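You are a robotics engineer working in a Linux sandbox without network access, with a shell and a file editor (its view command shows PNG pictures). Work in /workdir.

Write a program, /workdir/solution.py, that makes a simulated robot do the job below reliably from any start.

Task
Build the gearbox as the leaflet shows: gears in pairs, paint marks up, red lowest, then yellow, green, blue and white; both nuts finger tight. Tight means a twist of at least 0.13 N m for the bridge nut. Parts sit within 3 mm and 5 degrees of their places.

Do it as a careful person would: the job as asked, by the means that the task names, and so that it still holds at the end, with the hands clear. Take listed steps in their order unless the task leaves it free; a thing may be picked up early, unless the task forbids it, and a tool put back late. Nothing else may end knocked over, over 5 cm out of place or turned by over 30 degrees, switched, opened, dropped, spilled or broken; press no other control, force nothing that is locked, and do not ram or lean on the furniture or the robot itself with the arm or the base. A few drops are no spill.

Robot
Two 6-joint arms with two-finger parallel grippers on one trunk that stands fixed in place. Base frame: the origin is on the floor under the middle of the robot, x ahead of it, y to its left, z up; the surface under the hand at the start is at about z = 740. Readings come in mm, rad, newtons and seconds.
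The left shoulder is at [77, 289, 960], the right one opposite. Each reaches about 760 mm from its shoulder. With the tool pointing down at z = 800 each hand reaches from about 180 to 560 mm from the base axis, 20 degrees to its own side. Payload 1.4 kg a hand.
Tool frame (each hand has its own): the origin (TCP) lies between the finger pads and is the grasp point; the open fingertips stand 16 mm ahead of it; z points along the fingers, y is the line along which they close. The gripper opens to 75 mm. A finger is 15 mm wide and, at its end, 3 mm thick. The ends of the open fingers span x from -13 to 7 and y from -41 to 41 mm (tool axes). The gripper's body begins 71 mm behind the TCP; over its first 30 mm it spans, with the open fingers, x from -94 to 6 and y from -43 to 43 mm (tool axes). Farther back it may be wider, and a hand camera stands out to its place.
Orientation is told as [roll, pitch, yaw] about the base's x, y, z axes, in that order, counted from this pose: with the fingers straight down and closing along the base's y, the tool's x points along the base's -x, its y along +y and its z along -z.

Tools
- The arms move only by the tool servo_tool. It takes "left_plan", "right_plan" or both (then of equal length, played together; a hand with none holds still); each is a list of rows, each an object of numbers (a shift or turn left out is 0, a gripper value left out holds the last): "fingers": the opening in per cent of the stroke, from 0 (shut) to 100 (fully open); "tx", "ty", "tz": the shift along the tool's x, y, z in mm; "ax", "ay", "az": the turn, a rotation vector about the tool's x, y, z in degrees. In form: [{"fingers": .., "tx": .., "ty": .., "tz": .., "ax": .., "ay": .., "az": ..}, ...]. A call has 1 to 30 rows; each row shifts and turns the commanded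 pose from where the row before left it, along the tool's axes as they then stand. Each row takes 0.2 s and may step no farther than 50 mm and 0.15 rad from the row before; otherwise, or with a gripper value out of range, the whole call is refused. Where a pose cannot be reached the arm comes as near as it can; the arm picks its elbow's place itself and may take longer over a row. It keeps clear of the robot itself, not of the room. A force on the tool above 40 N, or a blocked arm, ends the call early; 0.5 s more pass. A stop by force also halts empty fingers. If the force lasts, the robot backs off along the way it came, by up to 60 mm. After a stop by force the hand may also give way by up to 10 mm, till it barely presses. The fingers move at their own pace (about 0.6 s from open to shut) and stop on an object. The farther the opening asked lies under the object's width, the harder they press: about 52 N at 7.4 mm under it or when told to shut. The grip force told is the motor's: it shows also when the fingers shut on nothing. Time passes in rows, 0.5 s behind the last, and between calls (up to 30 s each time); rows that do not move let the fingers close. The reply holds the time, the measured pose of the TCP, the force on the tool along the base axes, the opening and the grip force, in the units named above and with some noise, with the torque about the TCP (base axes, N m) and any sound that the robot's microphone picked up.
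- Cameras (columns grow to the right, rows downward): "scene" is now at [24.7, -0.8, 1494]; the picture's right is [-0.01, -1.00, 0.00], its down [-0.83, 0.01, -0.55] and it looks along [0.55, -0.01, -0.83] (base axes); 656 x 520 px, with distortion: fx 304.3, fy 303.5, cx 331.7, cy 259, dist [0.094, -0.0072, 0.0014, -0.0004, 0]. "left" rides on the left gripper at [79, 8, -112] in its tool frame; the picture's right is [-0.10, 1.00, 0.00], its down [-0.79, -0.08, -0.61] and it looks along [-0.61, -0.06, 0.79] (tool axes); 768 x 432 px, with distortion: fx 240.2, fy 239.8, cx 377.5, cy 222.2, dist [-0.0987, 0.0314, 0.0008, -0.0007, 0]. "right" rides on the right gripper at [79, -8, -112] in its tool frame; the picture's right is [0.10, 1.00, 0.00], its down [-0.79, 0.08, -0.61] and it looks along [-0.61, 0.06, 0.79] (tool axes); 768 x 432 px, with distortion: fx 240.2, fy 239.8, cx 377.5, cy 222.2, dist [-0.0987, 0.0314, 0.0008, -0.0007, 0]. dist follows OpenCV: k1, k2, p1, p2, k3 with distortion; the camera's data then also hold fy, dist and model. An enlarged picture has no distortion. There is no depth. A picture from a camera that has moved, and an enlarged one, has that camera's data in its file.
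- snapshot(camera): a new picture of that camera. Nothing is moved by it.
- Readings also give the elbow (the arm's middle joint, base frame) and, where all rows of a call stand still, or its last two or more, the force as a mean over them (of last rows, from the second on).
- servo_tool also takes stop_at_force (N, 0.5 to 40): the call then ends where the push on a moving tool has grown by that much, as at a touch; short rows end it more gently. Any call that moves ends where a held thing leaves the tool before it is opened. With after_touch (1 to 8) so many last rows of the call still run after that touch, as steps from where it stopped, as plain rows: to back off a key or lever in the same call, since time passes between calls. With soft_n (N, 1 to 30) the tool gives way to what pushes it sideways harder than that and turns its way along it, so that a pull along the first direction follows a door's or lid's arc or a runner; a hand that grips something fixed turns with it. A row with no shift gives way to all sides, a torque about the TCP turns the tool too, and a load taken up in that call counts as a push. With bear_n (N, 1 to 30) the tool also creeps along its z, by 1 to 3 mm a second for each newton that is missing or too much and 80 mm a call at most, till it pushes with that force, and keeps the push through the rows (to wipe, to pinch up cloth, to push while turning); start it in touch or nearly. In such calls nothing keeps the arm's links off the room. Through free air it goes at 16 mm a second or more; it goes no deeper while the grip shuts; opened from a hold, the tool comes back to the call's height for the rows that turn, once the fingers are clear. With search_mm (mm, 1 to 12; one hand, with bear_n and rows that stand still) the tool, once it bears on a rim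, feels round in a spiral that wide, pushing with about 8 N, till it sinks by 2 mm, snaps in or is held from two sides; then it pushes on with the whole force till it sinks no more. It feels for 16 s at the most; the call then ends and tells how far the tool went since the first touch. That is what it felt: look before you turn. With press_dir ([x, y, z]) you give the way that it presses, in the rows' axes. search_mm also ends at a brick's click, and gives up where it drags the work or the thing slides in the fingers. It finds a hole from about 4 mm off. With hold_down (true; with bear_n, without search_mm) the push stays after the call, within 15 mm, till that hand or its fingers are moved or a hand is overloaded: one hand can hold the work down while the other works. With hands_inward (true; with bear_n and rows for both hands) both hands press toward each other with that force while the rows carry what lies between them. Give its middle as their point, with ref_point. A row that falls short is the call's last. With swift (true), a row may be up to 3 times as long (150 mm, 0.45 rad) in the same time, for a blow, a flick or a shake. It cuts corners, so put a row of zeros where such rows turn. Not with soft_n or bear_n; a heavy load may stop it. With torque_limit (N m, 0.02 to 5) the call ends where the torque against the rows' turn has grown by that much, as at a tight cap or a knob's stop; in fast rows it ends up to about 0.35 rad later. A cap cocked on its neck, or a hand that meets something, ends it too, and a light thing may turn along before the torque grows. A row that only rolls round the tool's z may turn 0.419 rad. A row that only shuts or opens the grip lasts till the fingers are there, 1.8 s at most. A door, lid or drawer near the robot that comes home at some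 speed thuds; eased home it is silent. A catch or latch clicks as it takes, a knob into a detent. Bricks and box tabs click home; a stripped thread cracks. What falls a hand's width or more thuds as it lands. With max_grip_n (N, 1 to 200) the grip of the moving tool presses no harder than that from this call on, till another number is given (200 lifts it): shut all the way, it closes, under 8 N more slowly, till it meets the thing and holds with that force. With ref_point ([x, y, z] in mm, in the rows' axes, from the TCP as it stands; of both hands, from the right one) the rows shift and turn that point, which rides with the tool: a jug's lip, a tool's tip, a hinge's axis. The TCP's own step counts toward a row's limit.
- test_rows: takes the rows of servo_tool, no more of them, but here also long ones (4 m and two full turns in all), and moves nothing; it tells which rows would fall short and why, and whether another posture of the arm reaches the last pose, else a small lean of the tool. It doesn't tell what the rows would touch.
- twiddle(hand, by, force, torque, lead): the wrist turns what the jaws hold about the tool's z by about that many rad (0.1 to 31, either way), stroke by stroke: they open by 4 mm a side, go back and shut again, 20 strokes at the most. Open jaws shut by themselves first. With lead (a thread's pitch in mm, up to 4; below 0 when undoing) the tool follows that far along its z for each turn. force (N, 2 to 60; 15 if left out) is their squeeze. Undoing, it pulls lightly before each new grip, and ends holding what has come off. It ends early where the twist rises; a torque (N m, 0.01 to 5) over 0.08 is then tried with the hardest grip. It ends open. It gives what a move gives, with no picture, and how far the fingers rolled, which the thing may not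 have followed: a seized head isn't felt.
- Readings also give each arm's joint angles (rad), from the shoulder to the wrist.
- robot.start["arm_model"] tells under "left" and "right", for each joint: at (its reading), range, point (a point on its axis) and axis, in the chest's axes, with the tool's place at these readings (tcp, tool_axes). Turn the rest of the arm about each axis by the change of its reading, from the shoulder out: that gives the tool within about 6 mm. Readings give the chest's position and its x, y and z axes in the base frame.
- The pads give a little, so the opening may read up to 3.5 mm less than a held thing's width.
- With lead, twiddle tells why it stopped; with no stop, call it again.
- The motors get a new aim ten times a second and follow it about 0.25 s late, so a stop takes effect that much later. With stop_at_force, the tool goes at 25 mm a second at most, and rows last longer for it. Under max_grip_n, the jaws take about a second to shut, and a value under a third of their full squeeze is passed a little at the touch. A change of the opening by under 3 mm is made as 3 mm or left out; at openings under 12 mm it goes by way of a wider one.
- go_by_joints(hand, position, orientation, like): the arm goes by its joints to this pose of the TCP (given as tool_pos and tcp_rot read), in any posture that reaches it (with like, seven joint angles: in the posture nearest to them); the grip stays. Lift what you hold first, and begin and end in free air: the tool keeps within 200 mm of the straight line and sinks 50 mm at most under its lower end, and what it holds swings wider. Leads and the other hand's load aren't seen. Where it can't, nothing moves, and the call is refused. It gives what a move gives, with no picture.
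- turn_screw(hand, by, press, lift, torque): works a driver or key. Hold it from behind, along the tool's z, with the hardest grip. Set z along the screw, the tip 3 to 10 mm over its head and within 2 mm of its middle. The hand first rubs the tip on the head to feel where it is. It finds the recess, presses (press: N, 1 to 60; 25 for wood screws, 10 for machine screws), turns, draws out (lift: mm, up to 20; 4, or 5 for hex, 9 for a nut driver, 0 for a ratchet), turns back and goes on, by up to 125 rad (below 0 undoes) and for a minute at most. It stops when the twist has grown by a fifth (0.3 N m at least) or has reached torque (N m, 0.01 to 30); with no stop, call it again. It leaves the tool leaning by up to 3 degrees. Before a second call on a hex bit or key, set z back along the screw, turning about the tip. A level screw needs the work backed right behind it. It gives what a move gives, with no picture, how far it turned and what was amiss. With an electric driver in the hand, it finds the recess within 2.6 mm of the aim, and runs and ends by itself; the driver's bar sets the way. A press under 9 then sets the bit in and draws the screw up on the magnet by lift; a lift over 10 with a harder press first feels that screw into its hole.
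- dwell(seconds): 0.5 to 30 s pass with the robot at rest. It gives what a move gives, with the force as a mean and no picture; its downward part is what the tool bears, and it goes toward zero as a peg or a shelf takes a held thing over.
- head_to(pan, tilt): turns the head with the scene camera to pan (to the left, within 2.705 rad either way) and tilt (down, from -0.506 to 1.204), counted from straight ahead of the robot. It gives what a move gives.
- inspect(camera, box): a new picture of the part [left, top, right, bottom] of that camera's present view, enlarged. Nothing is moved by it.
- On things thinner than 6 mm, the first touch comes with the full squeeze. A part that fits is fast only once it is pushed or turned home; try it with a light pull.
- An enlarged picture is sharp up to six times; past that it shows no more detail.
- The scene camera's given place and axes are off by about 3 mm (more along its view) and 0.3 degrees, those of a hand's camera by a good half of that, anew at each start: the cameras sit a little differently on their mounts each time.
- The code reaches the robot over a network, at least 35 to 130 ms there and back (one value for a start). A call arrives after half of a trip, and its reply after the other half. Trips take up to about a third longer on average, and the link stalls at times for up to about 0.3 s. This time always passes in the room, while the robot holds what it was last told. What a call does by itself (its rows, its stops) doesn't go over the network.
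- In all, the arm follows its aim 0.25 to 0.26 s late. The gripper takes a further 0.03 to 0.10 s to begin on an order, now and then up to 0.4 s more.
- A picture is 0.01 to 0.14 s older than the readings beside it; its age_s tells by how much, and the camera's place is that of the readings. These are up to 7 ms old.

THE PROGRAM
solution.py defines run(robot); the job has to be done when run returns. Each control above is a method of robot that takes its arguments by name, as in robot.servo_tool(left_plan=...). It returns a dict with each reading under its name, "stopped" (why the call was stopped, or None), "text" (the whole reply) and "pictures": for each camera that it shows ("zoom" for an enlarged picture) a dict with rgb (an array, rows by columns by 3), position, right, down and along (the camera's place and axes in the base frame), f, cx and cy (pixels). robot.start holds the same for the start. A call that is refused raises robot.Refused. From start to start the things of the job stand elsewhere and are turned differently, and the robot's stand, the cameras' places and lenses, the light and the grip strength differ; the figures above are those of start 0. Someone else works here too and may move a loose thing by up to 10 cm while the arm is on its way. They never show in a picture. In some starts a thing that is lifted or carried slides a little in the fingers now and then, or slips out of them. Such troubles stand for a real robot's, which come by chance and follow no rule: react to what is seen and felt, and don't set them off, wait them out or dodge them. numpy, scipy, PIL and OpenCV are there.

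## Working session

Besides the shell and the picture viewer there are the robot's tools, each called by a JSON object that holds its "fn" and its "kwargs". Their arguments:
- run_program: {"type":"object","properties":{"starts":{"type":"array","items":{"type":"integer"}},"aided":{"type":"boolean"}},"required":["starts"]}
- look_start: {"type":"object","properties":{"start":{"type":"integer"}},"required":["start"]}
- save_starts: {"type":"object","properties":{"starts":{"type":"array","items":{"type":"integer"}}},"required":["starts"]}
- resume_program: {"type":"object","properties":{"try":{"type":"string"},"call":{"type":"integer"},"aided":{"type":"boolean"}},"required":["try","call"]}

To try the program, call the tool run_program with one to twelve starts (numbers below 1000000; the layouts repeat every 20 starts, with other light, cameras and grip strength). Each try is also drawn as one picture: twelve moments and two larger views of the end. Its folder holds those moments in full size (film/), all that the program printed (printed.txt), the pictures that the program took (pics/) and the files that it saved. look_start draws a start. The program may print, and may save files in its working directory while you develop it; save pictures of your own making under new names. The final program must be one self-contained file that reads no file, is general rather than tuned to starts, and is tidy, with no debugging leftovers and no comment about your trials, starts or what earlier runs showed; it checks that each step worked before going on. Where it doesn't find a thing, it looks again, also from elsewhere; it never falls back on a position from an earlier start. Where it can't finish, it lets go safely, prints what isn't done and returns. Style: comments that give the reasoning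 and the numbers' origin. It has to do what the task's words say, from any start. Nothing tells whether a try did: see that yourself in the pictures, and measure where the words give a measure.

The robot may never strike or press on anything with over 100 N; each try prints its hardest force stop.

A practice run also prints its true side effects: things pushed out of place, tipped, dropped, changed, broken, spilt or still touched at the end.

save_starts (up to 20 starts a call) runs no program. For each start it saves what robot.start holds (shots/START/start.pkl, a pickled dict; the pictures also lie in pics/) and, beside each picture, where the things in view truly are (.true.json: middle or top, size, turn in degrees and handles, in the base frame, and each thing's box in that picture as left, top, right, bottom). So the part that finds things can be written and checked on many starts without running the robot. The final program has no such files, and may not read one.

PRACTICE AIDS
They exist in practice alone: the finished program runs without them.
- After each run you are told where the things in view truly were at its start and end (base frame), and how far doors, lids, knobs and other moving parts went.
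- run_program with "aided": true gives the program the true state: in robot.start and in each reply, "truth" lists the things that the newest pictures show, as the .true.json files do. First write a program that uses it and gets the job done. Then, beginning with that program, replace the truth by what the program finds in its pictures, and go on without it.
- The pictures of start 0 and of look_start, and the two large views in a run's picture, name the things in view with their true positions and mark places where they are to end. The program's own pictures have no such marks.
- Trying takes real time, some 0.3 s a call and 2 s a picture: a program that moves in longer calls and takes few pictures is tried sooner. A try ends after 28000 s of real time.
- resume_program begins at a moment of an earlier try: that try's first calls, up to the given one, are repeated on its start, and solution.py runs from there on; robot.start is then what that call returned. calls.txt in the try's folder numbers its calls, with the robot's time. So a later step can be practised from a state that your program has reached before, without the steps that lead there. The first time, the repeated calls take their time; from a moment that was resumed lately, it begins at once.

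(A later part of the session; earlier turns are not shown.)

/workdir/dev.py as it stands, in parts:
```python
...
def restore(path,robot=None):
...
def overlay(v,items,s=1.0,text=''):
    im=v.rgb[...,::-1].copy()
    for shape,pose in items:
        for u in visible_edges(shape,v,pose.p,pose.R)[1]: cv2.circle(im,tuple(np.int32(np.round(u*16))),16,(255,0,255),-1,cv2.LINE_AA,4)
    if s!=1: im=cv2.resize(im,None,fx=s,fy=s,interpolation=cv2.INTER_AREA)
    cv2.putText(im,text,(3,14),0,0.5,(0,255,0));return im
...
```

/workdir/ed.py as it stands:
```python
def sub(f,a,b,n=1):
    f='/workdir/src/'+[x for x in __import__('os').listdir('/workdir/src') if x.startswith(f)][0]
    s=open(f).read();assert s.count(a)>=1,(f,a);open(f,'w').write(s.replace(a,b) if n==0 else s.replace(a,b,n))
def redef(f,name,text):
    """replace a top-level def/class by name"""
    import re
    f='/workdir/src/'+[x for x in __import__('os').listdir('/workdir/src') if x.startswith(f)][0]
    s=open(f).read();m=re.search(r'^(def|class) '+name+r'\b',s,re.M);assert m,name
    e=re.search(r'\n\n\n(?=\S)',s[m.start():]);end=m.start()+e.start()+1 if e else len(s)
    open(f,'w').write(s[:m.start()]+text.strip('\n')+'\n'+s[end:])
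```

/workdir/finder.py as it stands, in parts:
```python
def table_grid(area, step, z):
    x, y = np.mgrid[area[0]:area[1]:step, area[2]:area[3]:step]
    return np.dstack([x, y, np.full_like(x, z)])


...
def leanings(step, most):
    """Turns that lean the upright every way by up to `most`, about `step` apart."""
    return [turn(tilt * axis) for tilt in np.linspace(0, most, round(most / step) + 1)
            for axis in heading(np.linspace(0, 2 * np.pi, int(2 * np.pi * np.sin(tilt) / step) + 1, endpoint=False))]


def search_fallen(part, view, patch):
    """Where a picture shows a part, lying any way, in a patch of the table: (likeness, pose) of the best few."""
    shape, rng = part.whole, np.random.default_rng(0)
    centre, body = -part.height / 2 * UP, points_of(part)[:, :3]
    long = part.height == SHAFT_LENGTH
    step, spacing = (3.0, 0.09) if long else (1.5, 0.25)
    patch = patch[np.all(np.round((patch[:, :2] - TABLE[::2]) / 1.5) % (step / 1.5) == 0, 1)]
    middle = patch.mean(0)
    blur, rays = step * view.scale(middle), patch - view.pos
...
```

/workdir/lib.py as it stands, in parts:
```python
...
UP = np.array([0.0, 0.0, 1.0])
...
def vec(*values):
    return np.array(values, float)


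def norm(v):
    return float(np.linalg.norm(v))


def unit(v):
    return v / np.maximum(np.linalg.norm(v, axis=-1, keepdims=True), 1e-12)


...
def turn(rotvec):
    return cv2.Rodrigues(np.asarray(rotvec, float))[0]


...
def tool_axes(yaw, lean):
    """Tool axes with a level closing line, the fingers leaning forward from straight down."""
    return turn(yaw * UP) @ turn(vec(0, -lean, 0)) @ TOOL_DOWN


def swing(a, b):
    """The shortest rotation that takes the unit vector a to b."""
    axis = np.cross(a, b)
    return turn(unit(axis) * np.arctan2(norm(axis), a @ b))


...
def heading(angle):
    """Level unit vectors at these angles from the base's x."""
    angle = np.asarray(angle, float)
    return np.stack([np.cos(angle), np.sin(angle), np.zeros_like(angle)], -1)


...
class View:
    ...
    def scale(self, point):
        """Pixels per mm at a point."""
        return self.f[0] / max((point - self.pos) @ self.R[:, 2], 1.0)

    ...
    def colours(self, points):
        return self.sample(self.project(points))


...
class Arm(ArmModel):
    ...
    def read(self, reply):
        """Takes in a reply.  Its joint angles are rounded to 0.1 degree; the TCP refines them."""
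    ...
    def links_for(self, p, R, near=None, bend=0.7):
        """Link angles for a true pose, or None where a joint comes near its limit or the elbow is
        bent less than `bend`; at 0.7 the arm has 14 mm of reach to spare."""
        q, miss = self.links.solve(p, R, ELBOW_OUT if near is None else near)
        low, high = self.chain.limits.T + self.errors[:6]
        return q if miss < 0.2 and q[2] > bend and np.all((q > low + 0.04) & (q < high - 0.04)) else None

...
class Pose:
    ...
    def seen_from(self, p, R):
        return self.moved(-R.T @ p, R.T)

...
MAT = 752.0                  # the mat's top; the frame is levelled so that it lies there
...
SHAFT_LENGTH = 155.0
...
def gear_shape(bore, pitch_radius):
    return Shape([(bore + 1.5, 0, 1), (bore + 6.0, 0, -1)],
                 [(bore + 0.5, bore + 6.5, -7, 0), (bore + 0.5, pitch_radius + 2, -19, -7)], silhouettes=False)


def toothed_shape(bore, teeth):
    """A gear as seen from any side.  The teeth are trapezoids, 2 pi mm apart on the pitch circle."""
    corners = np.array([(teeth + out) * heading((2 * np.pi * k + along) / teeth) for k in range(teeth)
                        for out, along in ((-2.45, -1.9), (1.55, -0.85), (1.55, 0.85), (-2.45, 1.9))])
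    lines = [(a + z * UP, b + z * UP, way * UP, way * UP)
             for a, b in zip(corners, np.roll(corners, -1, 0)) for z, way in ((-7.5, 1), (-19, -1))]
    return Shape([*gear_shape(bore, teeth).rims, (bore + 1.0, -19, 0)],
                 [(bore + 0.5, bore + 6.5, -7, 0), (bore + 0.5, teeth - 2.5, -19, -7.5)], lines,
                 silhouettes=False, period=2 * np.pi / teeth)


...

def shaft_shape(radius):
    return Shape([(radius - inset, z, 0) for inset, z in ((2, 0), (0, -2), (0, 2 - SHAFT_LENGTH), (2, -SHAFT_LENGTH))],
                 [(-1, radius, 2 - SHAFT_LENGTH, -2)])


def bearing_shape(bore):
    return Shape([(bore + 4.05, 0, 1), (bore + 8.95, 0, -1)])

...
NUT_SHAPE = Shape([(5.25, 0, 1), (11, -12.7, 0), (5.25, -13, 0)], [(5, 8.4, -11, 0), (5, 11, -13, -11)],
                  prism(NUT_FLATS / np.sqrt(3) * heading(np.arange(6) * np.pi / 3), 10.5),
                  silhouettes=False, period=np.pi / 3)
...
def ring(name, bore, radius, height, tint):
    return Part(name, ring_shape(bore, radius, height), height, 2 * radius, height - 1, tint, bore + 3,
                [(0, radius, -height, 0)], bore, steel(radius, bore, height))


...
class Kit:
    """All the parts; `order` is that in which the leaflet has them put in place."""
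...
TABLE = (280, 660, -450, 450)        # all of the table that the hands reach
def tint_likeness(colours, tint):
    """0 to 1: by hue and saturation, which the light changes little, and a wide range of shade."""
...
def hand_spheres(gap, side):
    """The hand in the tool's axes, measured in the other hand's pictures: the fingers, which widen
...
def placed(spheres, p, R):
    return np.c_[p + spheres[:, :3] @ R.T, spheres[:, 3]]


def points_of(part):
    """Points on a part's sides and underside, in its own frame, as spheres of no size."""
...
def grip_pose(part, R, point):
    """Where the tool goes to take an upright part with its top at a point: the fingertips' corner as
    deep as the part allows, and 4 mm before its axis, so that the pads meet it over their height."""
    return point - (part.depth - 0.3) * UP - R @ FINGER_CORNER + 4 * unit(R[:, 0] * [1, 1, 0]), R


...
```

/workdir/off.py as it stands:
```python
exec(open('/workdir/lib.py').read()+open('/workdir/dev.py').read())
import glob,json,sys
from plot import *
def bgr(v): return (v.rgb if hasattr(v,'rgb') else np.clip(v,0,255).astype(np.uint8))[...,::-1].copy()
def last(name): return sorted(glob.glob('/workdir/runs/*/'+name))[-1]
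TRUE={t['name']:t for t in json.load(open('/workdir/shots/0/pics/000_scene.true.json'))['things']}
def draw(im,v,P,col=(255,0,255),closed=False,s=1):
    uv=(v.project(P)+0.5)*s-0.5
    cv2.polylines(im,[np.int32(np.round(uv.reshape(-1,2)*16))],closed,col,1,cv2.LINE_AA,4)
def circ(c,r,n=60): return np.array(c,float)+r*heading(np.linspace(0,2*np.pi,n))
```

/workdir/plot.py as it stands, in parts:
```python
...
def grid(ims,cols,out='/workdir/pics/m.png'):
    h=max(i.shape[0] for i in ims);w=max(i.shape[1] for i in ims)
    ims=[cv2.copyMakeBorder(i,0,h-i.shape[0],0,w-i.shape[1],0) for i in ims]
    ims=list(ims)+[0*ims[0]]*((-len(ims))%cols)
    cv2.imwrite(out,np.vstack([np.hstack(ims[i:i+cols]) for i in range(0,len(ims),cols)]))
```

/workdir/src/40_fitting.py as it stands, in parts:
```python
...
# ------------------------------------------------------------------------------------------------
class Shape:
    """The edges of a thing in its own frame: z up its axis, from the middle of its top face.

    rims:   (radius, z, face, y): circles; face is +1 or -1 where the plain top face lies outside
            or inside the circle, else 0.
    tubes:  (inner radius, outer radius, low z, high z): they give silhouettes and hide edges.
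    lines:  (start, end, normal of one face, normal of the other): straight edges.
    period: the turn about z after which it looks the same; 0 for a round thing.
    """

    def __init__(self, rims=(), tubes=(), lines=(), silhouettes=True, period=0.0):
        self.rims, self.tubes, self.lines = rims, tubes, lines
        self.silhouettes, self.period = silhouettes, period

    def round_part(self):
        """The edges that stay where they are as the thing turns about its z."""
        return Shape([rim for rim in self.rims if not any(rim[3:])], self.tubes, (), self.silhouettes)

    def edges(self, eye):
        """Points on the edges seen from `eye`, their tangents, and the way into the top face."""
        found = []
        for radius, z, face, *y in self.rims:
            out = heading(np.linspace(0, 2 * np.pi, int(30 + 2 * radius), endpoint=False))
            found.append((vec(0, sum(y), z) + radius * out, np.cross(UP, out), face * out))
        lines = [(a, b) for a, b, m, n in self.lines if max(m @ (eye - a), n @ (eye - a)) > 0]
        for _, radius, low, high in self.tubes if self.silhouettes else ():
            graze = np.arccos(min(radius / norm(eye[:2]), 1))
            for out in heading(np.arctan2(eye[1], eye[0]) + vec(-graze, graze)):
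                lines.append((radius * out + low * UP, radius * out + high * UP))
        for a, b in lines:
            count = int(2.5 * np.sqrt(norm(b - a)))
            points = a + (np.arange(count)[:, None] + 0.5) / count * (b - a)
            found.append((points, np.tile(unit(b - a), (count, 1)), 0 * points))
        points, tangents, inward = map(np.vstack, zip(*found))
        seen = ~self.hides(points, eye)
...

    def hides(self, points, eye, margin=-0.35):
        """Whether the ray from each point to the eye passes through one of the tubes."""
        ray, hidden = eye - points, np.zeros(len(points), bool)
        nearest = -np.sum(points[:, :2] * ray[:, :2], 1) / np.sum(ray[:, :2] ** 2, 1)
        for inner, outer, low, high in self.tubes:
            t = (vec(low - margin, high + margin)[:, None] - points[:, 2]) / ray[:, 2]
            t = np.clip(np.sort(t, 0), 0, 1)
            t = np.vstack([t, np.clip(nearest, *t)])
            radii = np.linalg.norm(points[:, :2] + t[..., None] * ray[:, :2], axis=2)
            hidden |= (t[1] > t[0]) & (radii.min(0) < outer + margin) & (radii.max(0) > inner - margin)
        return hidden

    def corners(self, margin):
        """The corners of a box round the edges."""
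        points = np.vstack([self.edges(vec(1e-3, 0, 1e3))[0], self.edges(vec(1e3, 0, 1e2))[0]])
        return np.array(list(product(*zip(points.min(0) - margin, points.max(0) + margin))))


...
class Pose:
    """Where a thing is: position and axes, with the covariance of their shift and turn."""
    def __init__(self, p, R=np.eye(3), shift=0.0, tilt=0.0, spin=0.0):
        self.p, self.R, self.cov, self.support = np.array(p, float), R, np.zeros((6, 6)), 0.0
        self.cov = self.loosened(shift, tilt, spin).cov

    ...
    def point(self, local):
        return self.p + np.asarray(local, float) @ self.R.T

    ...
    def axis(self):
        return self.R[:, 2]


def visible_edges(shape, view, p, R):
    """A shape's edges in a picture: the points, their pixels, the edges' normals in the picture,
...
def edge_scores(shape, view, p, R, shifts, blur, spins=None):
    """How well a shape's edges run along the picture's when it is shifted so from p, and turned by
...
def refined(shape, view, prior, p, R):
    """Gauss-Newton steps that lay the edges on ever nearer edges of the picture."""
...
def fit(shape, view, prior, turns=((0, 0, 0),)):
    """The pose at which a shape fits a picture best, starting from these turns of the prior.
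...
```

{"fn": "resume_program", "kwargs": {"try": "041_start42", "call": 519}}

```text
start 42: the program ran to its end; ended at 935 s after 66 calls; force stops 0; side effects: none; picture: runs/042_start42/film.png
truly, at the start (base frame, mm): thin gear shaft middle [590.0, 225.0, 829.0], turned -90.0 degrees; small thrust collar middle [360.0, 65.0, 756.0], turned -90.0 degrees; red marked bright gear middle [495.0, 240.0, 761.0], turned -90.0 degrees; yellow marked bright gear middle [375.0, 150.0, 761.0], turned -90.0 degrees; green marked bright gear middle [585.0, 150.0, 761.0], turned -90.0 degrees; blue marked bright gear middle [485.0, 160.0, 761.0], turned -90.0 degrees; white marked bright gear middle [390.0, 250.0, 761.0], turned -90.0 degrees; small shaft sleeve middle [355.0, 0.0, 758.0], turned -90.0 degrees; thick gear shaft middle [590.0, -295.0, 829.0], turned -90.0 degrees; large thrust collar middle [360.0, -125.0, 756.0], turned -90.0 degrees; red marked dark gear middle [375.0, -225.0, 761.0], turned -90.0 degrees; yellow marked dark gear middle [510.0, -355.0, 761.0], turned -90.0 degrees; green marked dark gear middle [490.0, -235.0, 761.0], turned -90.0 degrees; blue marked dark gear middle [395.0, -345.0, 761.0], turned -90.0 degrees; white marked dark gear middle [587.0, -210.0, 761.0], turned -90.0 degrees; large shaft sleeve middle [355.0, -60.0, 758.0], turned -90.0 degrees
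truly, at the end (base frame, mm): thin gear shaft middle [475.0, 8.0, 834.0], turned -117.0 degrees; small thrust collar middle [422.0, 53.0, 756.0], turned -88.0 degrees; red marked bright gear middle [489.0, 249.0, 761.0], turned -95.0 degrees; yellow marked bright gear middle [477.0, 128.0, 771.0], turned -137.0 degrees; green marked bright gear middle [568.0, 164.0, 761.0], turned -83.0 degrees; blue marked bright gear middle [485.0, 160.0, 761.0], turned -90.0 degrees; white marked bright gear middle [390.0, 250.0, 761.0], turned -90.0 degrees; small shaft sleeve middle [356.0, -2.0, 758.0], turned -90.0 degrees; thick gear shaft middle [502.0, -329.0, 771.0], turned 102.0 degrees; large thrust collar middle [501.0, -161.0, 759.0], turned 153.0 degrees; red marked dark gear middle [432.0, -169.0, 764.0], turned -87.0 degrees; yellow marked dark gear middle [556.0, -347.0, 761.0], turned -73.0 degrees; green marked dark gear middle [490.0, -235.0, 761.0], turned -90.0 degrees; blue marked dark gear middle [395.0, -345.0, 761.0], turned -90.0 degrees; white marked dark gear middle [486.0, -272.0, 772.0], turned -104.0 degrees; large shaft sleeve middle [355.0, -60.0, 758.0], turned -90.0 degrees
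```

```bash
cd /workdir && cat > p6.py <<'EOF'
from ed import *
s=open('/workdir/src/40_fitting.py').read()
a=s.index('    def __init__(self, rims=()');b=s.index('    def hides(')
s=s[:a]+'''    def __init__(self, rims=(), tubes=(), lines=(), silhouettes=True, period=0.0):
        self.rims, self.tubes, self.silhouettes, self.period = rims, tubes, silhouettes, period
        # A row for each point: its place, tangent, way into the top face, and its faces' normals.
        rows = [np.zeros((0, 5, 3)), *(line_rows(*line) for line in lines)]
        for radius, z, face, *y in rims:
            out = heading(np.linspace(0, 2 * np.pi, int(30 + 2 * radius), endpoint=False))
            rows.append(np.stack([vec(0, sum(y), z) + radius * out, np.cross(UP, out), face * out, 0 * out, 0 * out], 1))
        self.rows = np.vstack(rows)

    def round_part(self):
        """The edges that stay where they are as the thing turns about its z."""
        return Shape([rim for rim in self.rims if not any(rim[3:])], self.tubes, (), self.silhouettes)

    def edges(self, eye):
        """Points on the edges seen from `eye`, their tangents, and the way into the top face."""
        rows = [self.rows[np.einsum("nij,nj->ni", self.rows[:, 3:], eye - self.rows[:, 0]).max(1) >= 0]]
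        for _, radius, low, high in self.tubes if self.silhouettes else ():
            graze = np.arccos(min(radius / norm(eye[:2]), 1))
            for out in heading(np.arctan2(eye[1], eye[0]) + vec(-graze, graze)):
                rows.append(line_rows(radius * out + low * UP, radius * out + high * UP, out, out))
        rows = np.vstack(rows)
        return rows[~self.hides(rows[:, 0], eye), :3].transpose(1, 0, 2)

'''+s[b:]
s=s.replace('''class Shape:''','''def line_rows(a, b, m, n):
    count = int(2.5 * np.sqrt(norm(b - a)))
    rows = np.tile([a, unit(b - a), 0 * a, m, n], (count, 1, 1))
    rows[:, 0] += (np.arange(count)[:, None] + 0.5) / count * (b - a)
    return rows


class Shape:''')
open('/workdir/src/40_fitting.py','w').write(s)
sub('45','''    return Shape([*gear_shape(bore, teeth).rims''','''    lines += [(tip - 7.5 * UP, tip - 19 * UP, unit(tip), unit(tip)) for tip in corners[1::4]]
    return Shape([*gear_shape(bore, teeth).rims''')
redef('45','shaft_shape','''
def shaft_shape(radius):
    """A shaft as seen from any side; it is told in pieces so that its flanks count the most."""
    cuts = np.linspace(2 - SHAFT_LENGTH, -2, 6)
    return Shape([(radius - 2, 0, 0), (radius, -2, 0), (radius, cuts[0], 0), (radius - 2, -SHAFT_LENGTH, 0)],
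                 [(-1, radius, low, high) for low, high in zip(cuts, cuts[1:])])
''')
EOF
python3 p6.py && python3 build.py && python3 - <<'EOF'
s=open('/workdir/finder.py').read()
s=s[:s.index('def search_fallen')]+'''def shaken(shape, view, p, R, reach, angle):
    """The best of many poses within so much of a shift and a turn from p, R: its score, p and R."""
    rng = np.random.default_rng(0)
    shifts, spins = rng.uniform(-1, 1, (2, 1500, 3)) * vec(reach, angle)[:, None, None]
    score = edge_scores(shape, view, p, R, shifts, max(0.6 * reach * view.scale(p), 1), spins)
    best, pivot = score.argmax(), visible_edges(shape, view, p, R)[0].mean(0)
    return score[best], pivot + shifts[best] + turn(spins[best]) @ (p - pivot), turn(spins[best]) @ R


def search_fallen(part, view, patch):
    """Where a picture shows a part, lying any way, in a patch of the table: (likeness, pose) of the best few."""
    shape, round_part = part.whole, part.whole.round_part()
    centre, body = -part.height / 2 * UP, points_of(part)[:, :3]
    long = part.height == SHAFT_LENGTH
    step, spacing = (3.0, 0.09) if long else (1.5, 0.22)
    patch = patch[np.all(np.round((patch[:, :2] - TABLE[::2]) / 1.5) % (step / 1.5) == 0, 1)]
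    middle, rays = patch.mean(0), patch - view.pos
    # Seen edge-on a gear fits any line, and seen end-on a shaft fits any ring.
    facing = lambda R: R[:, 2] @ unit(view.pos - middle)
    turns = [R for R in leanings(spacing, np.pi if part.teeth or shape is NUT_SHAPE else np.pi / 2)
             if not (part.teeth and abs(facing(R)) < 0.45 or long and abs(facing(R)) > 0.8)]
    tinted = lambda p, R: 0.7 if part.teeth and facing(R) < 0 else np.mean(
        tint_likeness(view.colours(p[..., None, :] + part.mark[::3] @ R.T), part.tint), -1)
    # First its circles, for each way that its axis may point, with its lowest point on the mat.
    scores, origins, rough = [], [], []
    for R in turns:
        z = MAT - ((body - centre) @ R[2]).min()
        places = view.pos + rays * ((z - view.pos[2]) / rays[:, 2:]) - R @ centre
        origins.append(places)
        scores.append(edge_scores(round_part, view, places.mean(0), R, places - places.mean(0), step * view.scale(middle))
                      * (0.3 + tinted(places, R)))
    # Then all its edges, round the likeliest of these poses.
    scores, origins = np.array(scores), np.array(origins)
    for _ in range(NH):
        i, at = np.unravel_index(scores.argmax(), scores.shape)
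        scores[i, np.linalg.norm(patch - patch[at], axis=1) < 4 * step] = -1
        for spin in np.arange(0, shape.period or 0.1, 0.25):
            score, p, R = shaken(shape, view, origins[i, at], turns[i] @ turn(spin * UP), step, 0.7 * spacing)
            rough.append((score * (0.3 + tinted(p, R)), p, R))
    found = []
    for _, p, R in sorted(rough, key=lambda r: -r[0])[:12]:
        _, p, R = shaken(shape, view, p, R, 0.6 * step, 0.3 * spacing)
        prior, ray = Pose(p + R @ centre, R, 0.7, 0.08, 0.05), unit(p - view.pos)
        prior.cov[:3, :3] += np.outer(ray, ray) * 8 ** 2
        pose = refined(shape, view, prior.at(-centre), p, R)
        pose = refined(shape, view, prior.at(-centre), pose.p, pose.R)
        rounds = fit(round_part, view, Pose(pose.p, pose.R, 0.3)).support
        found.append((np.sqrt(pose.support * rounds * tinted(pose.p, pose.R)), pose))
    return found
NH=120
'''
open('/workdir/finder.py','w').write(s)
EOF
cat > t46.py <<'EOF'
exec(open('off.py').read())
exec(open('finder.py').read())
O=restore('runs/042_start42/over.pkl');K=Kit();N={p.name:p for p in K.parts};ims=[]
for name,(p,view,_,_) in O.items():
    part=N[name];t0=time.process_time();G=table_grid(TABLE,1.5,MAT+12).reshape(-1,3)
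    patch=G[np.linalg.norm(G-p-[5,3,0],axis=1)<(60 if name=='thick shaft' else 45 if part.teeth else 25)]
    res=sorted(search_fallen(part,view,patch),key=lambda r:-r[0])
    print(name,'%.1fs'%(time.process_time()-t0),' | '.join('%.2f %.2f %s %.0f'%(v,pose.support,np.round(pose.point(-part.height/2*UP)).astype(int),np.degrees(np.arccos(pose.axis[2]))) for v,pose in res[:4]))
    ims.append(overlay(view,[(part.whole,res[0][1])],0.6))
grid(ims,4)
EOF
python3 t46.py
```

```text
nut by the thick shaft 9.7s 0.41 0.50 [429 327 763] 110 | 0.41 0.50 [429 327 764] 110 | 0.39 0.52 [428 327 766] 107 | 0.38 0.44 [429 330 762] 111
nut by the thin shaft 9.5s 0.72 0.78 [546 323 757] 3 | 0.69 0.79 [545 323 758] 1 | 0.69 0.78 [545 323 758] 1 | 0.68 0.78 [545 323 758] 1
red bright gear 6.7s 0.68 0.81 [490 249 762] 178 | 0.67 0.78 [490 249 761] 177 | 0.66 0.76 [490 250 763] 177 | 0.63 0.71 [491 249 761] 176
yellow bright gear 7.2s 0.48 0.65 [478 129 772] 31 | 0.47 0.64 [477 129 773] 31 | 0.47 0.64 [478 128 772] 31 | 0.47 0.65 [477 129 773] 32
thin collar 3.6s 0.67 0.69 [423  53 756] 1 | 0.67 0.70 [423  53 756] 1 | 0.66 0.69 [423  53 756] 1 | 0.66 0.69 [423  53 756] 1
green bright gear 6.1s 0.67 0.85 [567 166 762] 0 | 0.66 0.86 [567 166 762] 0 | 0.66 0.85 [567 166 762] 0 | 0.66 0.85 [567 166 762] 1
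yellow dark gear 6.3s 0.59 0.56 [ 557 -346  762] 0 | 0.59 0.55 [ 557 -346  763] 1 | 0.45 0.39 [ 555 -346  766] 3 | 0.42 0.37 [ 555 -345  767] 3
white dark gear 6.1s 0.70 0.76 [ 489 -271  772] 25 | 0.70 0.77 [ 488 -271  773] 26 | 0.69 0.77 [ 488 -271  773] 26 | 0.69 0.77 [ 488 -271  773] 26
thick collar 4.1s 0.72 0.72 [ 503 -160  759] 9 | 0.71 0.72 [ 503 -160  758] 9 | 0.70 0.71 [ 503 -160  758] 9 | 0.70 0.70 [ 503 -160  758] 9
red dark gear 7.2s 0.65 0.77 [ 434 -168  765] 4 | 0.65 0.76 [ 434 -168  765] 4 | 0.64 0.76 [ 434 -168  765] 3 | 0.64 0.76 [ 434 -168  766] 3
thick shaft 14.7s 0.48 0.48 [ 505 -327  768] 80 | 0.42 0.46 [ 482 -331  819] 36 | 0.31 0.31 [ 501 -326  774] 81 | 0.24 0.24 [ 497 -320  801] 68
```

View /workdir/pics/m.png

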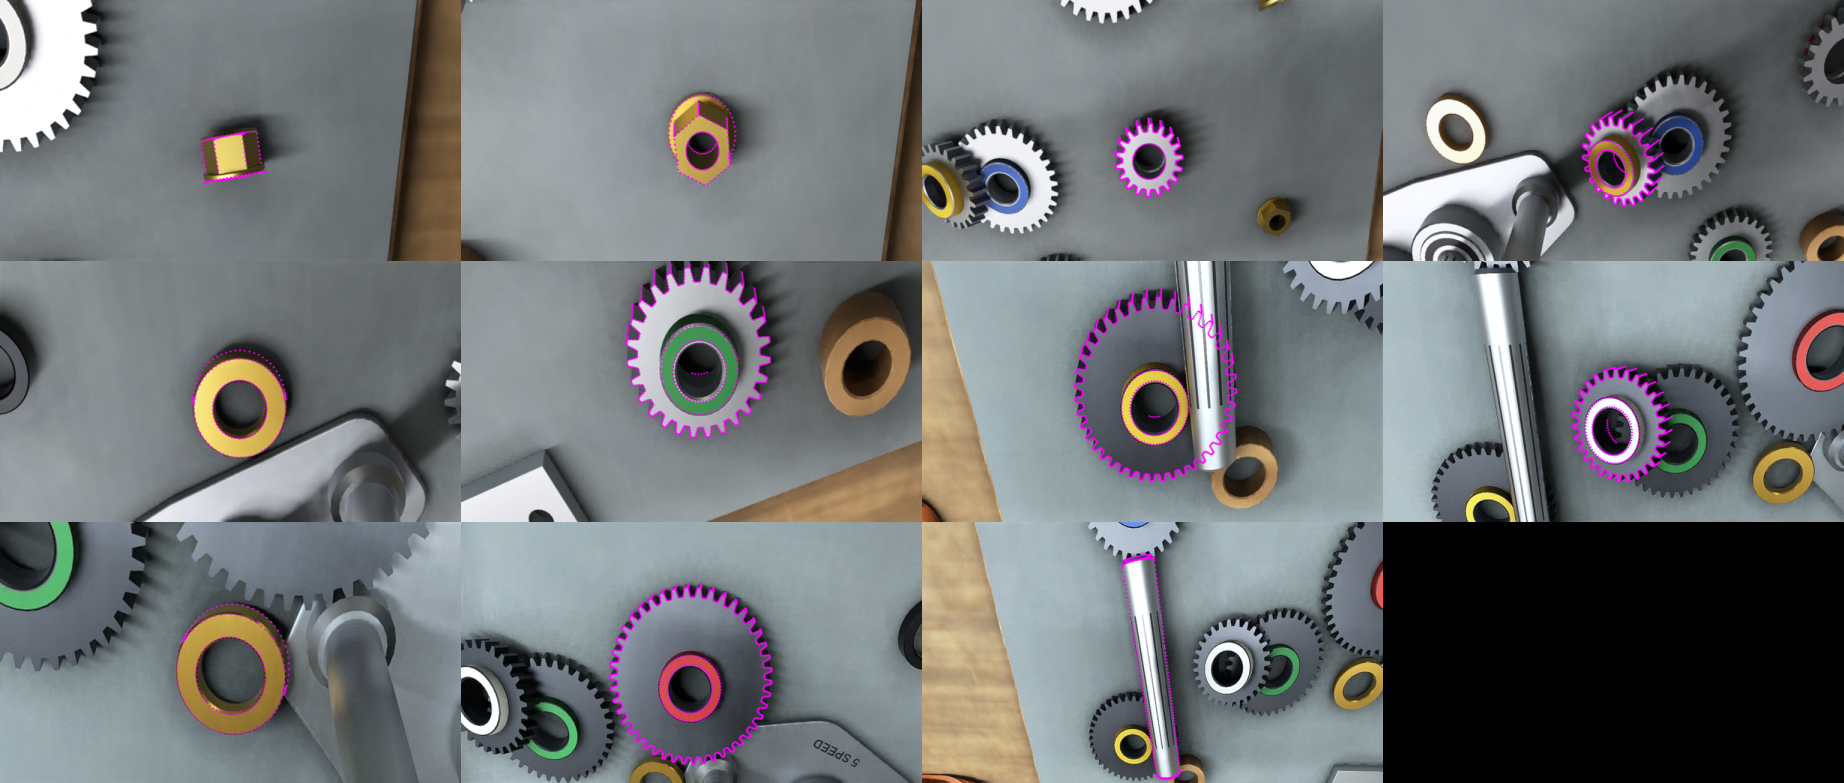

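```bash
cd /workdir && cat > t47.py <<'EOF'
exec(open('off.py').read())
from scipy.spatial import cKDTree
b=restore('runs/040_start42/cp842.pkl');G,T=b.arms
def margin(arm,p,R):
    q=arm.links_for(p,R)
    if q is None: return -1
    return min((q-arm.chain.limits[:,0]).min(),(arm.chain.limits[:,1]-q).min(),q[2]-0.5)
def apart(a,c): return (np.linalg.norm(a[:,None,:3]-c[:,:3],axis=2)-a[:,3:]-c[:,3]).min()
PAD=vec(1,0,11)
cases={'flip.15':(np.pi,.15,-13,71,19),'flip.5':(np.pi,.5,-13,39,19),'shaft+':(np.pi/2,.3,-77,17,155),'shaft-':(-np.pi/2,.3,-77,17,155),'nut+':(1.78,.4,-12,22,13),'nut-':(-1.78,.4,-12,22,13),'ring+':(np.pi/2,.4,-6,28,12),'ring-':(-np.pi/2,.4,-6,28,12)}
N={p.name:p for p in b.kit.parts};parts={'flip':N['red bright gear'],'shaf':N['thin shaft'],'nut+':N['nut by the thin shaft'],'nut-':N['nut by the thin shaft'],'ring':N['thin sleeve']}
print(' '*20,*['%9s'%c for c in cases])
for M in (vec(380,0,1000),vec(450,0,1020)):
  for el,az in ((0,0),(0.45,0),(0.9,0),(0,-.5),(0.45,-.5),(0.45,.5),(0.9,-.7)):
    m=vec(np.sin(az)*np.cos(el),-np.cos(az)*np.cos(el),np.sin(el));S=swing(UP,m);row=[]
    for name,(tilt,lean,waist,gap,h) in cases.items():
        part=parts[name[:4]];Rp=turn(vec(0,tilt,0));R=tool_axes(0,lean)      # + : top points away from the robot
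        H=Pose(np.zeros(3),Rp).seen_from(Rp@(waist*UP)-R@PAD,R)
        gs=[];ts=[]
        for s in np.arange(16)*np.pi/8:
            Rg=S@turn(s*UP)@H.R.T;pg=M-Rg@H.p;k=margin(G,pg,Rg)
            if k>0: gs.append((k,placed(hand_spheres(gap,1),pg,Rg)))
            p,Rt=grip_pose(part,tool_axes(s,0.55),np.zeros(3));p,Rt=M+S@p,S@Rt;k=min(margin(T,p,Rt),margin(T,p+35*m,Rt))
            if k>0: ts.append((k,placed(hand_spheres(round(part.width+16),-1),p,Rt)))
        best=max([(min(d:=apart(a,c),8)+15*min(k1,k2,.4),d,min(k1,k2)) for k1,a in gs for k2,c in ts],default=(0,0,0))
        row.append('%4.0f/%4.2f'%best[1:])
    print('%4d el%.2f az%5.2f'%(M[0],el,az),' ',*row)
EOF
python3 t47.py
```

```text
                       flip.15    flip.5    shaft+    shaft-      nut+      nut-     ring+     ring-
 380 el0.00 az 0.00     10/0.29    8/0.12   34/0.27   20/0.17    4/0.25    1/0.21    3/0.25    0/0.00
 380 el0.45 az 0.00      0/0.00    0/0.00   31/0.52   40/0.01    4/0.64    0/0.00    3/0.71    0/0.00
 380 el0.90 az 0.00      0/0.00    0/0.00   37/0.45   40/0.17    4/0.47    0/0.00    3/0.46    0/0.00
 380 el0.00 az-0.50      0/0.00   16/0.21   34/0.24   38/0.24    4/0.18    2/0.21    2/0.21    1/0.21
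 380 el0.45 az-0.50      0/0.00    0/0.00   37/0.46   38/0.32    4/0.39    4/0.21    3/0.43    2/0.11
 380 el0.45 az 0.50      0/0.00    0/0.00   34/0.62    0/0.00    4/0.55    0/0.00    3/0.72    0/0.00
 380 el0.90 az-0.70      0/0.00    0/0.00   37/0.32   40/0.53    4/0.08    4/0.46    3/0.32    2/0.42
 450 el0.00 az 0.00     10/0.37    8/0.17   31/0.45   20/0.30    3/0.44    1/0.31    3/0.44    2/0.12
 450 el0.45 az 0.00      0/0.00    0/0.00   34/0.44   40/0.07    4/0.41    0/0.00    3/0.94    0/0.00
 450 el0.90 az 0.00      0/0.00    0/0.00   37/0.42   40/0.14    4/0.66    4/0.03    3/0.40    2/0.01
 450 el0.00 az-0.50      0/0.00   15/0.26   31/0.28   25/0.28    3/0.26    2/0.26    3/0.26    2/0.26
 450 el0.45 az-0.50      0/0.00    0/0.00   37/0.48   40/0.39    4/0.58    4/0.30    3/0.49    2/0.21
 450 el0.45 az 0.50      0/0.00    0/0.00   34/0.62    0/0.00    4/0.52    0/0.00    3/0.53    0/0.00
 450 el0.90 az-0.70      0/0.00    0/0.00   37/0.49   40/0.31    4/0.12    4/0.22    3/0.46    2/0.19
```

```bash
cd /workdir; ls; wc -l src/*; cat src/10_geometry* src/20_kinematics*
```

```text
KEEP
ba.pkl
ba.py
base.py
build.py
cal18.pkl
cps.py
dev.py
e0.py
e1.py
e10.py
e11.py
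e12.py
e13.py
e14.py
e15.py
e16.py
e17.py
e18.py
e19.py
e2.py
e20.py
e21.py
e22.py
e23.py
e24.py
e25.py
e26.py
e27.py
e3.py
e4.py
e5.py
e6.py
e7.py
e8.py
e9.py
ed.py
fake.py
finder.py
fitk.py
kin.py
kin_body.txt
lib.py
meas.pkl
mont.py
off.py
p1.py
p2.py
p3.py
p4.py
p5.py
p6.py
pics
plot.py
reach.py
runs
sfm.py
shots
showlog.py
solution.py
src
src_v1
src_v2
start0
stats.py
t1.py
t10.py
t11.py
t12.py
t13.py
t14.py
t15.py
t16.py
t17.py
t18.py
t19.py
t2.py
t20.py
t21.py
t22.py
t23.py
t24.py
t25.py
t26.py
t27.py
t28.py
t29.py
t3.py
t30.py
t31.py
t32.py
t33.py
t34.py
t35.py
t36.py
t37.py
t38.py
t39.py
t4.py
t40.py
t41.py
t42.py
t43.py
t44.py
t45.py
t46.py
t47.py
t5.py
t6.py
t7.py
t8.py
t9.py
t_m.py
t_m2.py
tracks.pkl
vis.py
   149 src/10_geometry.py
    67 src/20_kinematics.py
    53 src/25_arm.py
   189 src/27_motion.py
   129 src/30_calibration.py
   256 src/40_fitting.py
   161 src/45_parts.py
    96 src/50_survey.py
   107 src/55_room.py
   190 src/60_bench.py
   233 src/65_handling.py
   135 src/70_steps.py
   128 src/75_nuts.py
   120 src/90_job.py
  2013 total
from contextlib import suppress
from copy import copy
from functools import lru_cache
from itertools import product

import cv2
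import numpy as np
import scipy.sparse as sparse
from scipy.sparse.csgraph import connected_components
from scipy.spatial.transform import Rotation

# ------------------------------------------------------------------------------------------------
# Geometry.  Lengths are in mm, angles in rad, everything in the base frame unless said otherwise.
# ------------------------------------------------------------------------------------------------
UP = np.array([0.0, 0.0, 1.0])
TOOL_DOWN = np.diag([-1.0, 1.0, -1.0])      # the pose from which roll, pitch and yaw are counted


class Trouble(Exception):
    """A step did not work; the text says what is amiss."""


def vec(*values):
    return np.array(values, float)


def norm(v):
    return float(np.linalg.norm(v))


def unit(v):
    return v / np.maximum(np.linalg.norm(v, axis=-1, keepdims=True), 1e-12)


def wrap(angle, period=2 * np.pi):
    return (angle + period / 2) % period - period / 2


def turn(rotvec):
    return cv2.Rodrigues(np.asarray(rotvec, float))[0]


def turn_of(matrix):
    return Rotation.from_matrix(matrix).as_rotvec()


def squared_up(matrix):
    """The rotation nearest to a matrix whose entries were rounded."""
    u, _, vt = np.linalg.svd(matrix)
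    return u @ vt


def cross_matrix(v):
    return np.cross(np.eye(3), v[..., None, :])


def tool_axes(yaw, lean):
    """Tool axes with a level closing line, the fingers leaning forward from straight down."""
    return turn(yaw * UP) @ turn(vec(0, -lean, 0)) @ TOOL_DOWN


def swing(a, b):
    """The shortest rotation that takes the unit vector a to b."""
    axis = np.cross(a, b)
    return turn(unit(axis) * np.arctan2(norm(axis), a @ b))


def yaw_of(R):
    """How far axes with a level y are turned about the upright."""
    return np.arctan2(-R[0, 1], R[1, 1])


def heading(angle):
    """Level unit vectors at these angles from the base's x."""
    angle = np.asarray(angle, float)
    return np.stack([np.cos(angle), np.sin(angle), np.zeros_like(angle)], -1)


def rigid_fit(a, b):
    """The shift and turn that bring the points a nearest to the points b."""
    a, b = np.array(a), np.array(b)
    R = Rotation.align_vectors(b - b.mean(0), a - a.mean(0))[0].as_matrix()
    return b.mean(0) - R @ a.mean(0), R


def at_height(point, z):
    return vec(point[0], point[1], z)


def sample(image, pixels):
    """An image's channels at these pixels, interpolated."""
    flat = np.asarray(pixels, np.float32).reshape(-1, 2)
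    grid = np.resize(flat, (len(flat) // 1024 + 1, 1024, 2))     # remap wants short rows
    values = cv2.remap(image, grid, None, cv2.INTER_LINEAR, borderMode=cv2.BORDER_REPLICATE)
    return values.reshape(-1, image.shape[2])[:len(flat)].reshape(*np.shape(pixels)[:-1], image.shape[2])


class View:
    """A picture with its camera: R's columns are the picture's right, down and along."""

    def __init__(self, picture):
        self.rgb = picture["rgb"]
        self.image = self.rgb.astype(np.float32)
        self.size = vec(self.rgb.shape[1], self.rgb.shape[0])
        self.pos = np.array(picture["position"], float)
        self.R = squared_up(np.array([picture["right"], picture["down"], picture["along"]]).T)
        self.f = vec(picture["f"], picture.get("fy", picture["f"]))
        self.centre = vec(picture["cx"], picture["cy"]) - 0.5     # told from the pixel's corner
        self.dist = picture.get("dist")
        self.hand = None     # for a hand's camera: the tool's place and axes, its gap, what it holds

    def distort(self, xy):
        if self.dist is None:
            return xy
        k1, k2, p1, p2, k3 = self.dist
        x, y = xy[..., 0], xy[..., 1]
        r2 = x * x + y * y
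        gain = 1 + r2 * (k1 + r2 * (k2 + r2 * k3))
        return np.stack([x * gain + 2 * p1 * x * y + p2 * (r2 + 2 * x * x),
                         y * gain + p1 * (r2 + 2 * y * y) + 2 * p2 * x * y], -1)

    def project(self, points):
        local = (np.asarray(points, float) - self.pos) @ self.R
        # The clip keeps points beside or behind the camera out of the picture.
        xy = np.clip(local[..., :2] / np.maximum(local[..., 2:], 1e-3), -2.5, 2.5)
        return self.distort(xy) * self.f + self.centre

    def bearings(self, pixels):
        """Unit rays through these pixels of an enlarged picture, in the camera's axes."""
        xy = (np.asarray(pixels, float) - self.centre) / self.f
        return unit(np.concatenate([xy, np.ones_like(xy[..., :1])], -1))

    def on_plane(self, pixels, z):
        rays = self.bearings(pixels) @ self.R.T
        return self.pos + rays * ((z - self.pos[2]) / rays[..., 2:])

    def inside(self, pixels, margin=1.0):
        return np.all((pixels >= margin) & (pixels <= self.size - 1 - margin), -1)

    def scale(self, point):
        """Pixels per mm at a point."""
        return self.f[0] / max((point - self.pos) @ self.R[:, 2], 1.0)

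    def sample(self, pixels):
        return sample(self.image, pixels)

    def colours(self, points):
        return self.sample(self.project(points))


# ------------------------------------------------------------------------------------------------
# The arm's kinematics, and how its true pose differs from what the motors tell.
# ------------------------------------------------------------------------------------------------
class Chain:
    """The six moving joints of one arm, from robot.start["arm_model"]."""

    def __init__(self, model, chest):
        self.moving = [i for i, (low, high) in enumerate(model["range"]) if high > low]
        self.q0 = np.array(model["at"])[self.moving]
        self.limits = np.array(model["range"])[self.moving]
        self.points = np.array(model["point"])[self.moving] + chest
        self.axes = unit(np.array(model["axis"])[self.moving])
        self.tcp = np.array(model["tcp"]) + chest
        self.R = squared_up(np.array(model["tool_axes"]).T)

    def moved(self, shift, R):
        """The same chain, turned about the origin and shifted."""
        chain = copy(self)
        chain.points, chain.axes = shift + self.points @ R.T, self.axes @ R.T
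        chain.tcp, chain.R = shift + R @ self.tcp, R @ self.R
        return chain

    def frames(self, q):
        """The tool's position and axes, and a point and the axis of each joint."""
        R, t, points, axes = np.eye(3), np.zeros(3), [], []
        for point, axis, angle in zip(self.points, self.axes, q - self.q0):
            points.append(R @ point + t)
            axes.append(R @ axis)
            step = turn(axis * angle)
            t, R = t + R @ (point - step @ point), R @ step
        return R @ self.tcp + t, R @ self.R, np.array(points), np.array(axes)

    def pose(self, q):
        return self.frames(q)[:2]

    def jacobian(self, q, point=None):
        """Shift of the TCP (or of a point that rides with it) and turn, per rad of each joint."""
        tcp, _, points, axes = self.frames(q)
        return np.vstack([np.cross(axes, (tcp if point is None else point) - points).T, axes.T])

    def solve(self, p, R, q):
        """Joint angles for a pose by damped least squares, and by how much they miss it."""
        weight = np.repeat([1.0, 200.0], 3)      # a turn counts by what it moves the wrist
        for _ in range(30):
            now, axes = self.pose(q)
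            miss = weight * np.r_[p - now, turn_of(R @ axes.T)]
            if norm(miss) < 0.005:
                break
            J = weight[:, None] * self.jacobian(q)
            step = np.linalg.solve(J.T @ J + 25 * np.eye(6), J.T @ miss)
            q = np.clip(q + step * min(1, 0.3 / np.abs(step).max()), *self.limits.T)
        return q, norm(miss)

    def gravity(self, q, load=0.0):
        """The torque (N m) of the links' weight, and of a load (kg) at the TCP, on each joint."""
        tcp, _, points, axes = self.frames(q)
        # Rough masses of upper arm, forearm, the two wrist links and the gripper of a light arm.
        masses = [(1, 1.3, (points[1] + points[2]) / 2), (2, 1.0, (points[2] + points[3]) / 2),
                  (3, 0.45, points[4]), (4, 0.4, points[5]), (5, 0.7, (points[5] + tcp) / 2),
                  (5, load, tcp)]
        torque = np.zeros(6)
        for last, mass, centre in masses:
            lever = np.cross(centre - points[:last + 1], -UP)
            torque[:last + 1] += 9.81e-3 * mass * np.sum(axes[:last + 1] * lever, 1)
        return torque
```

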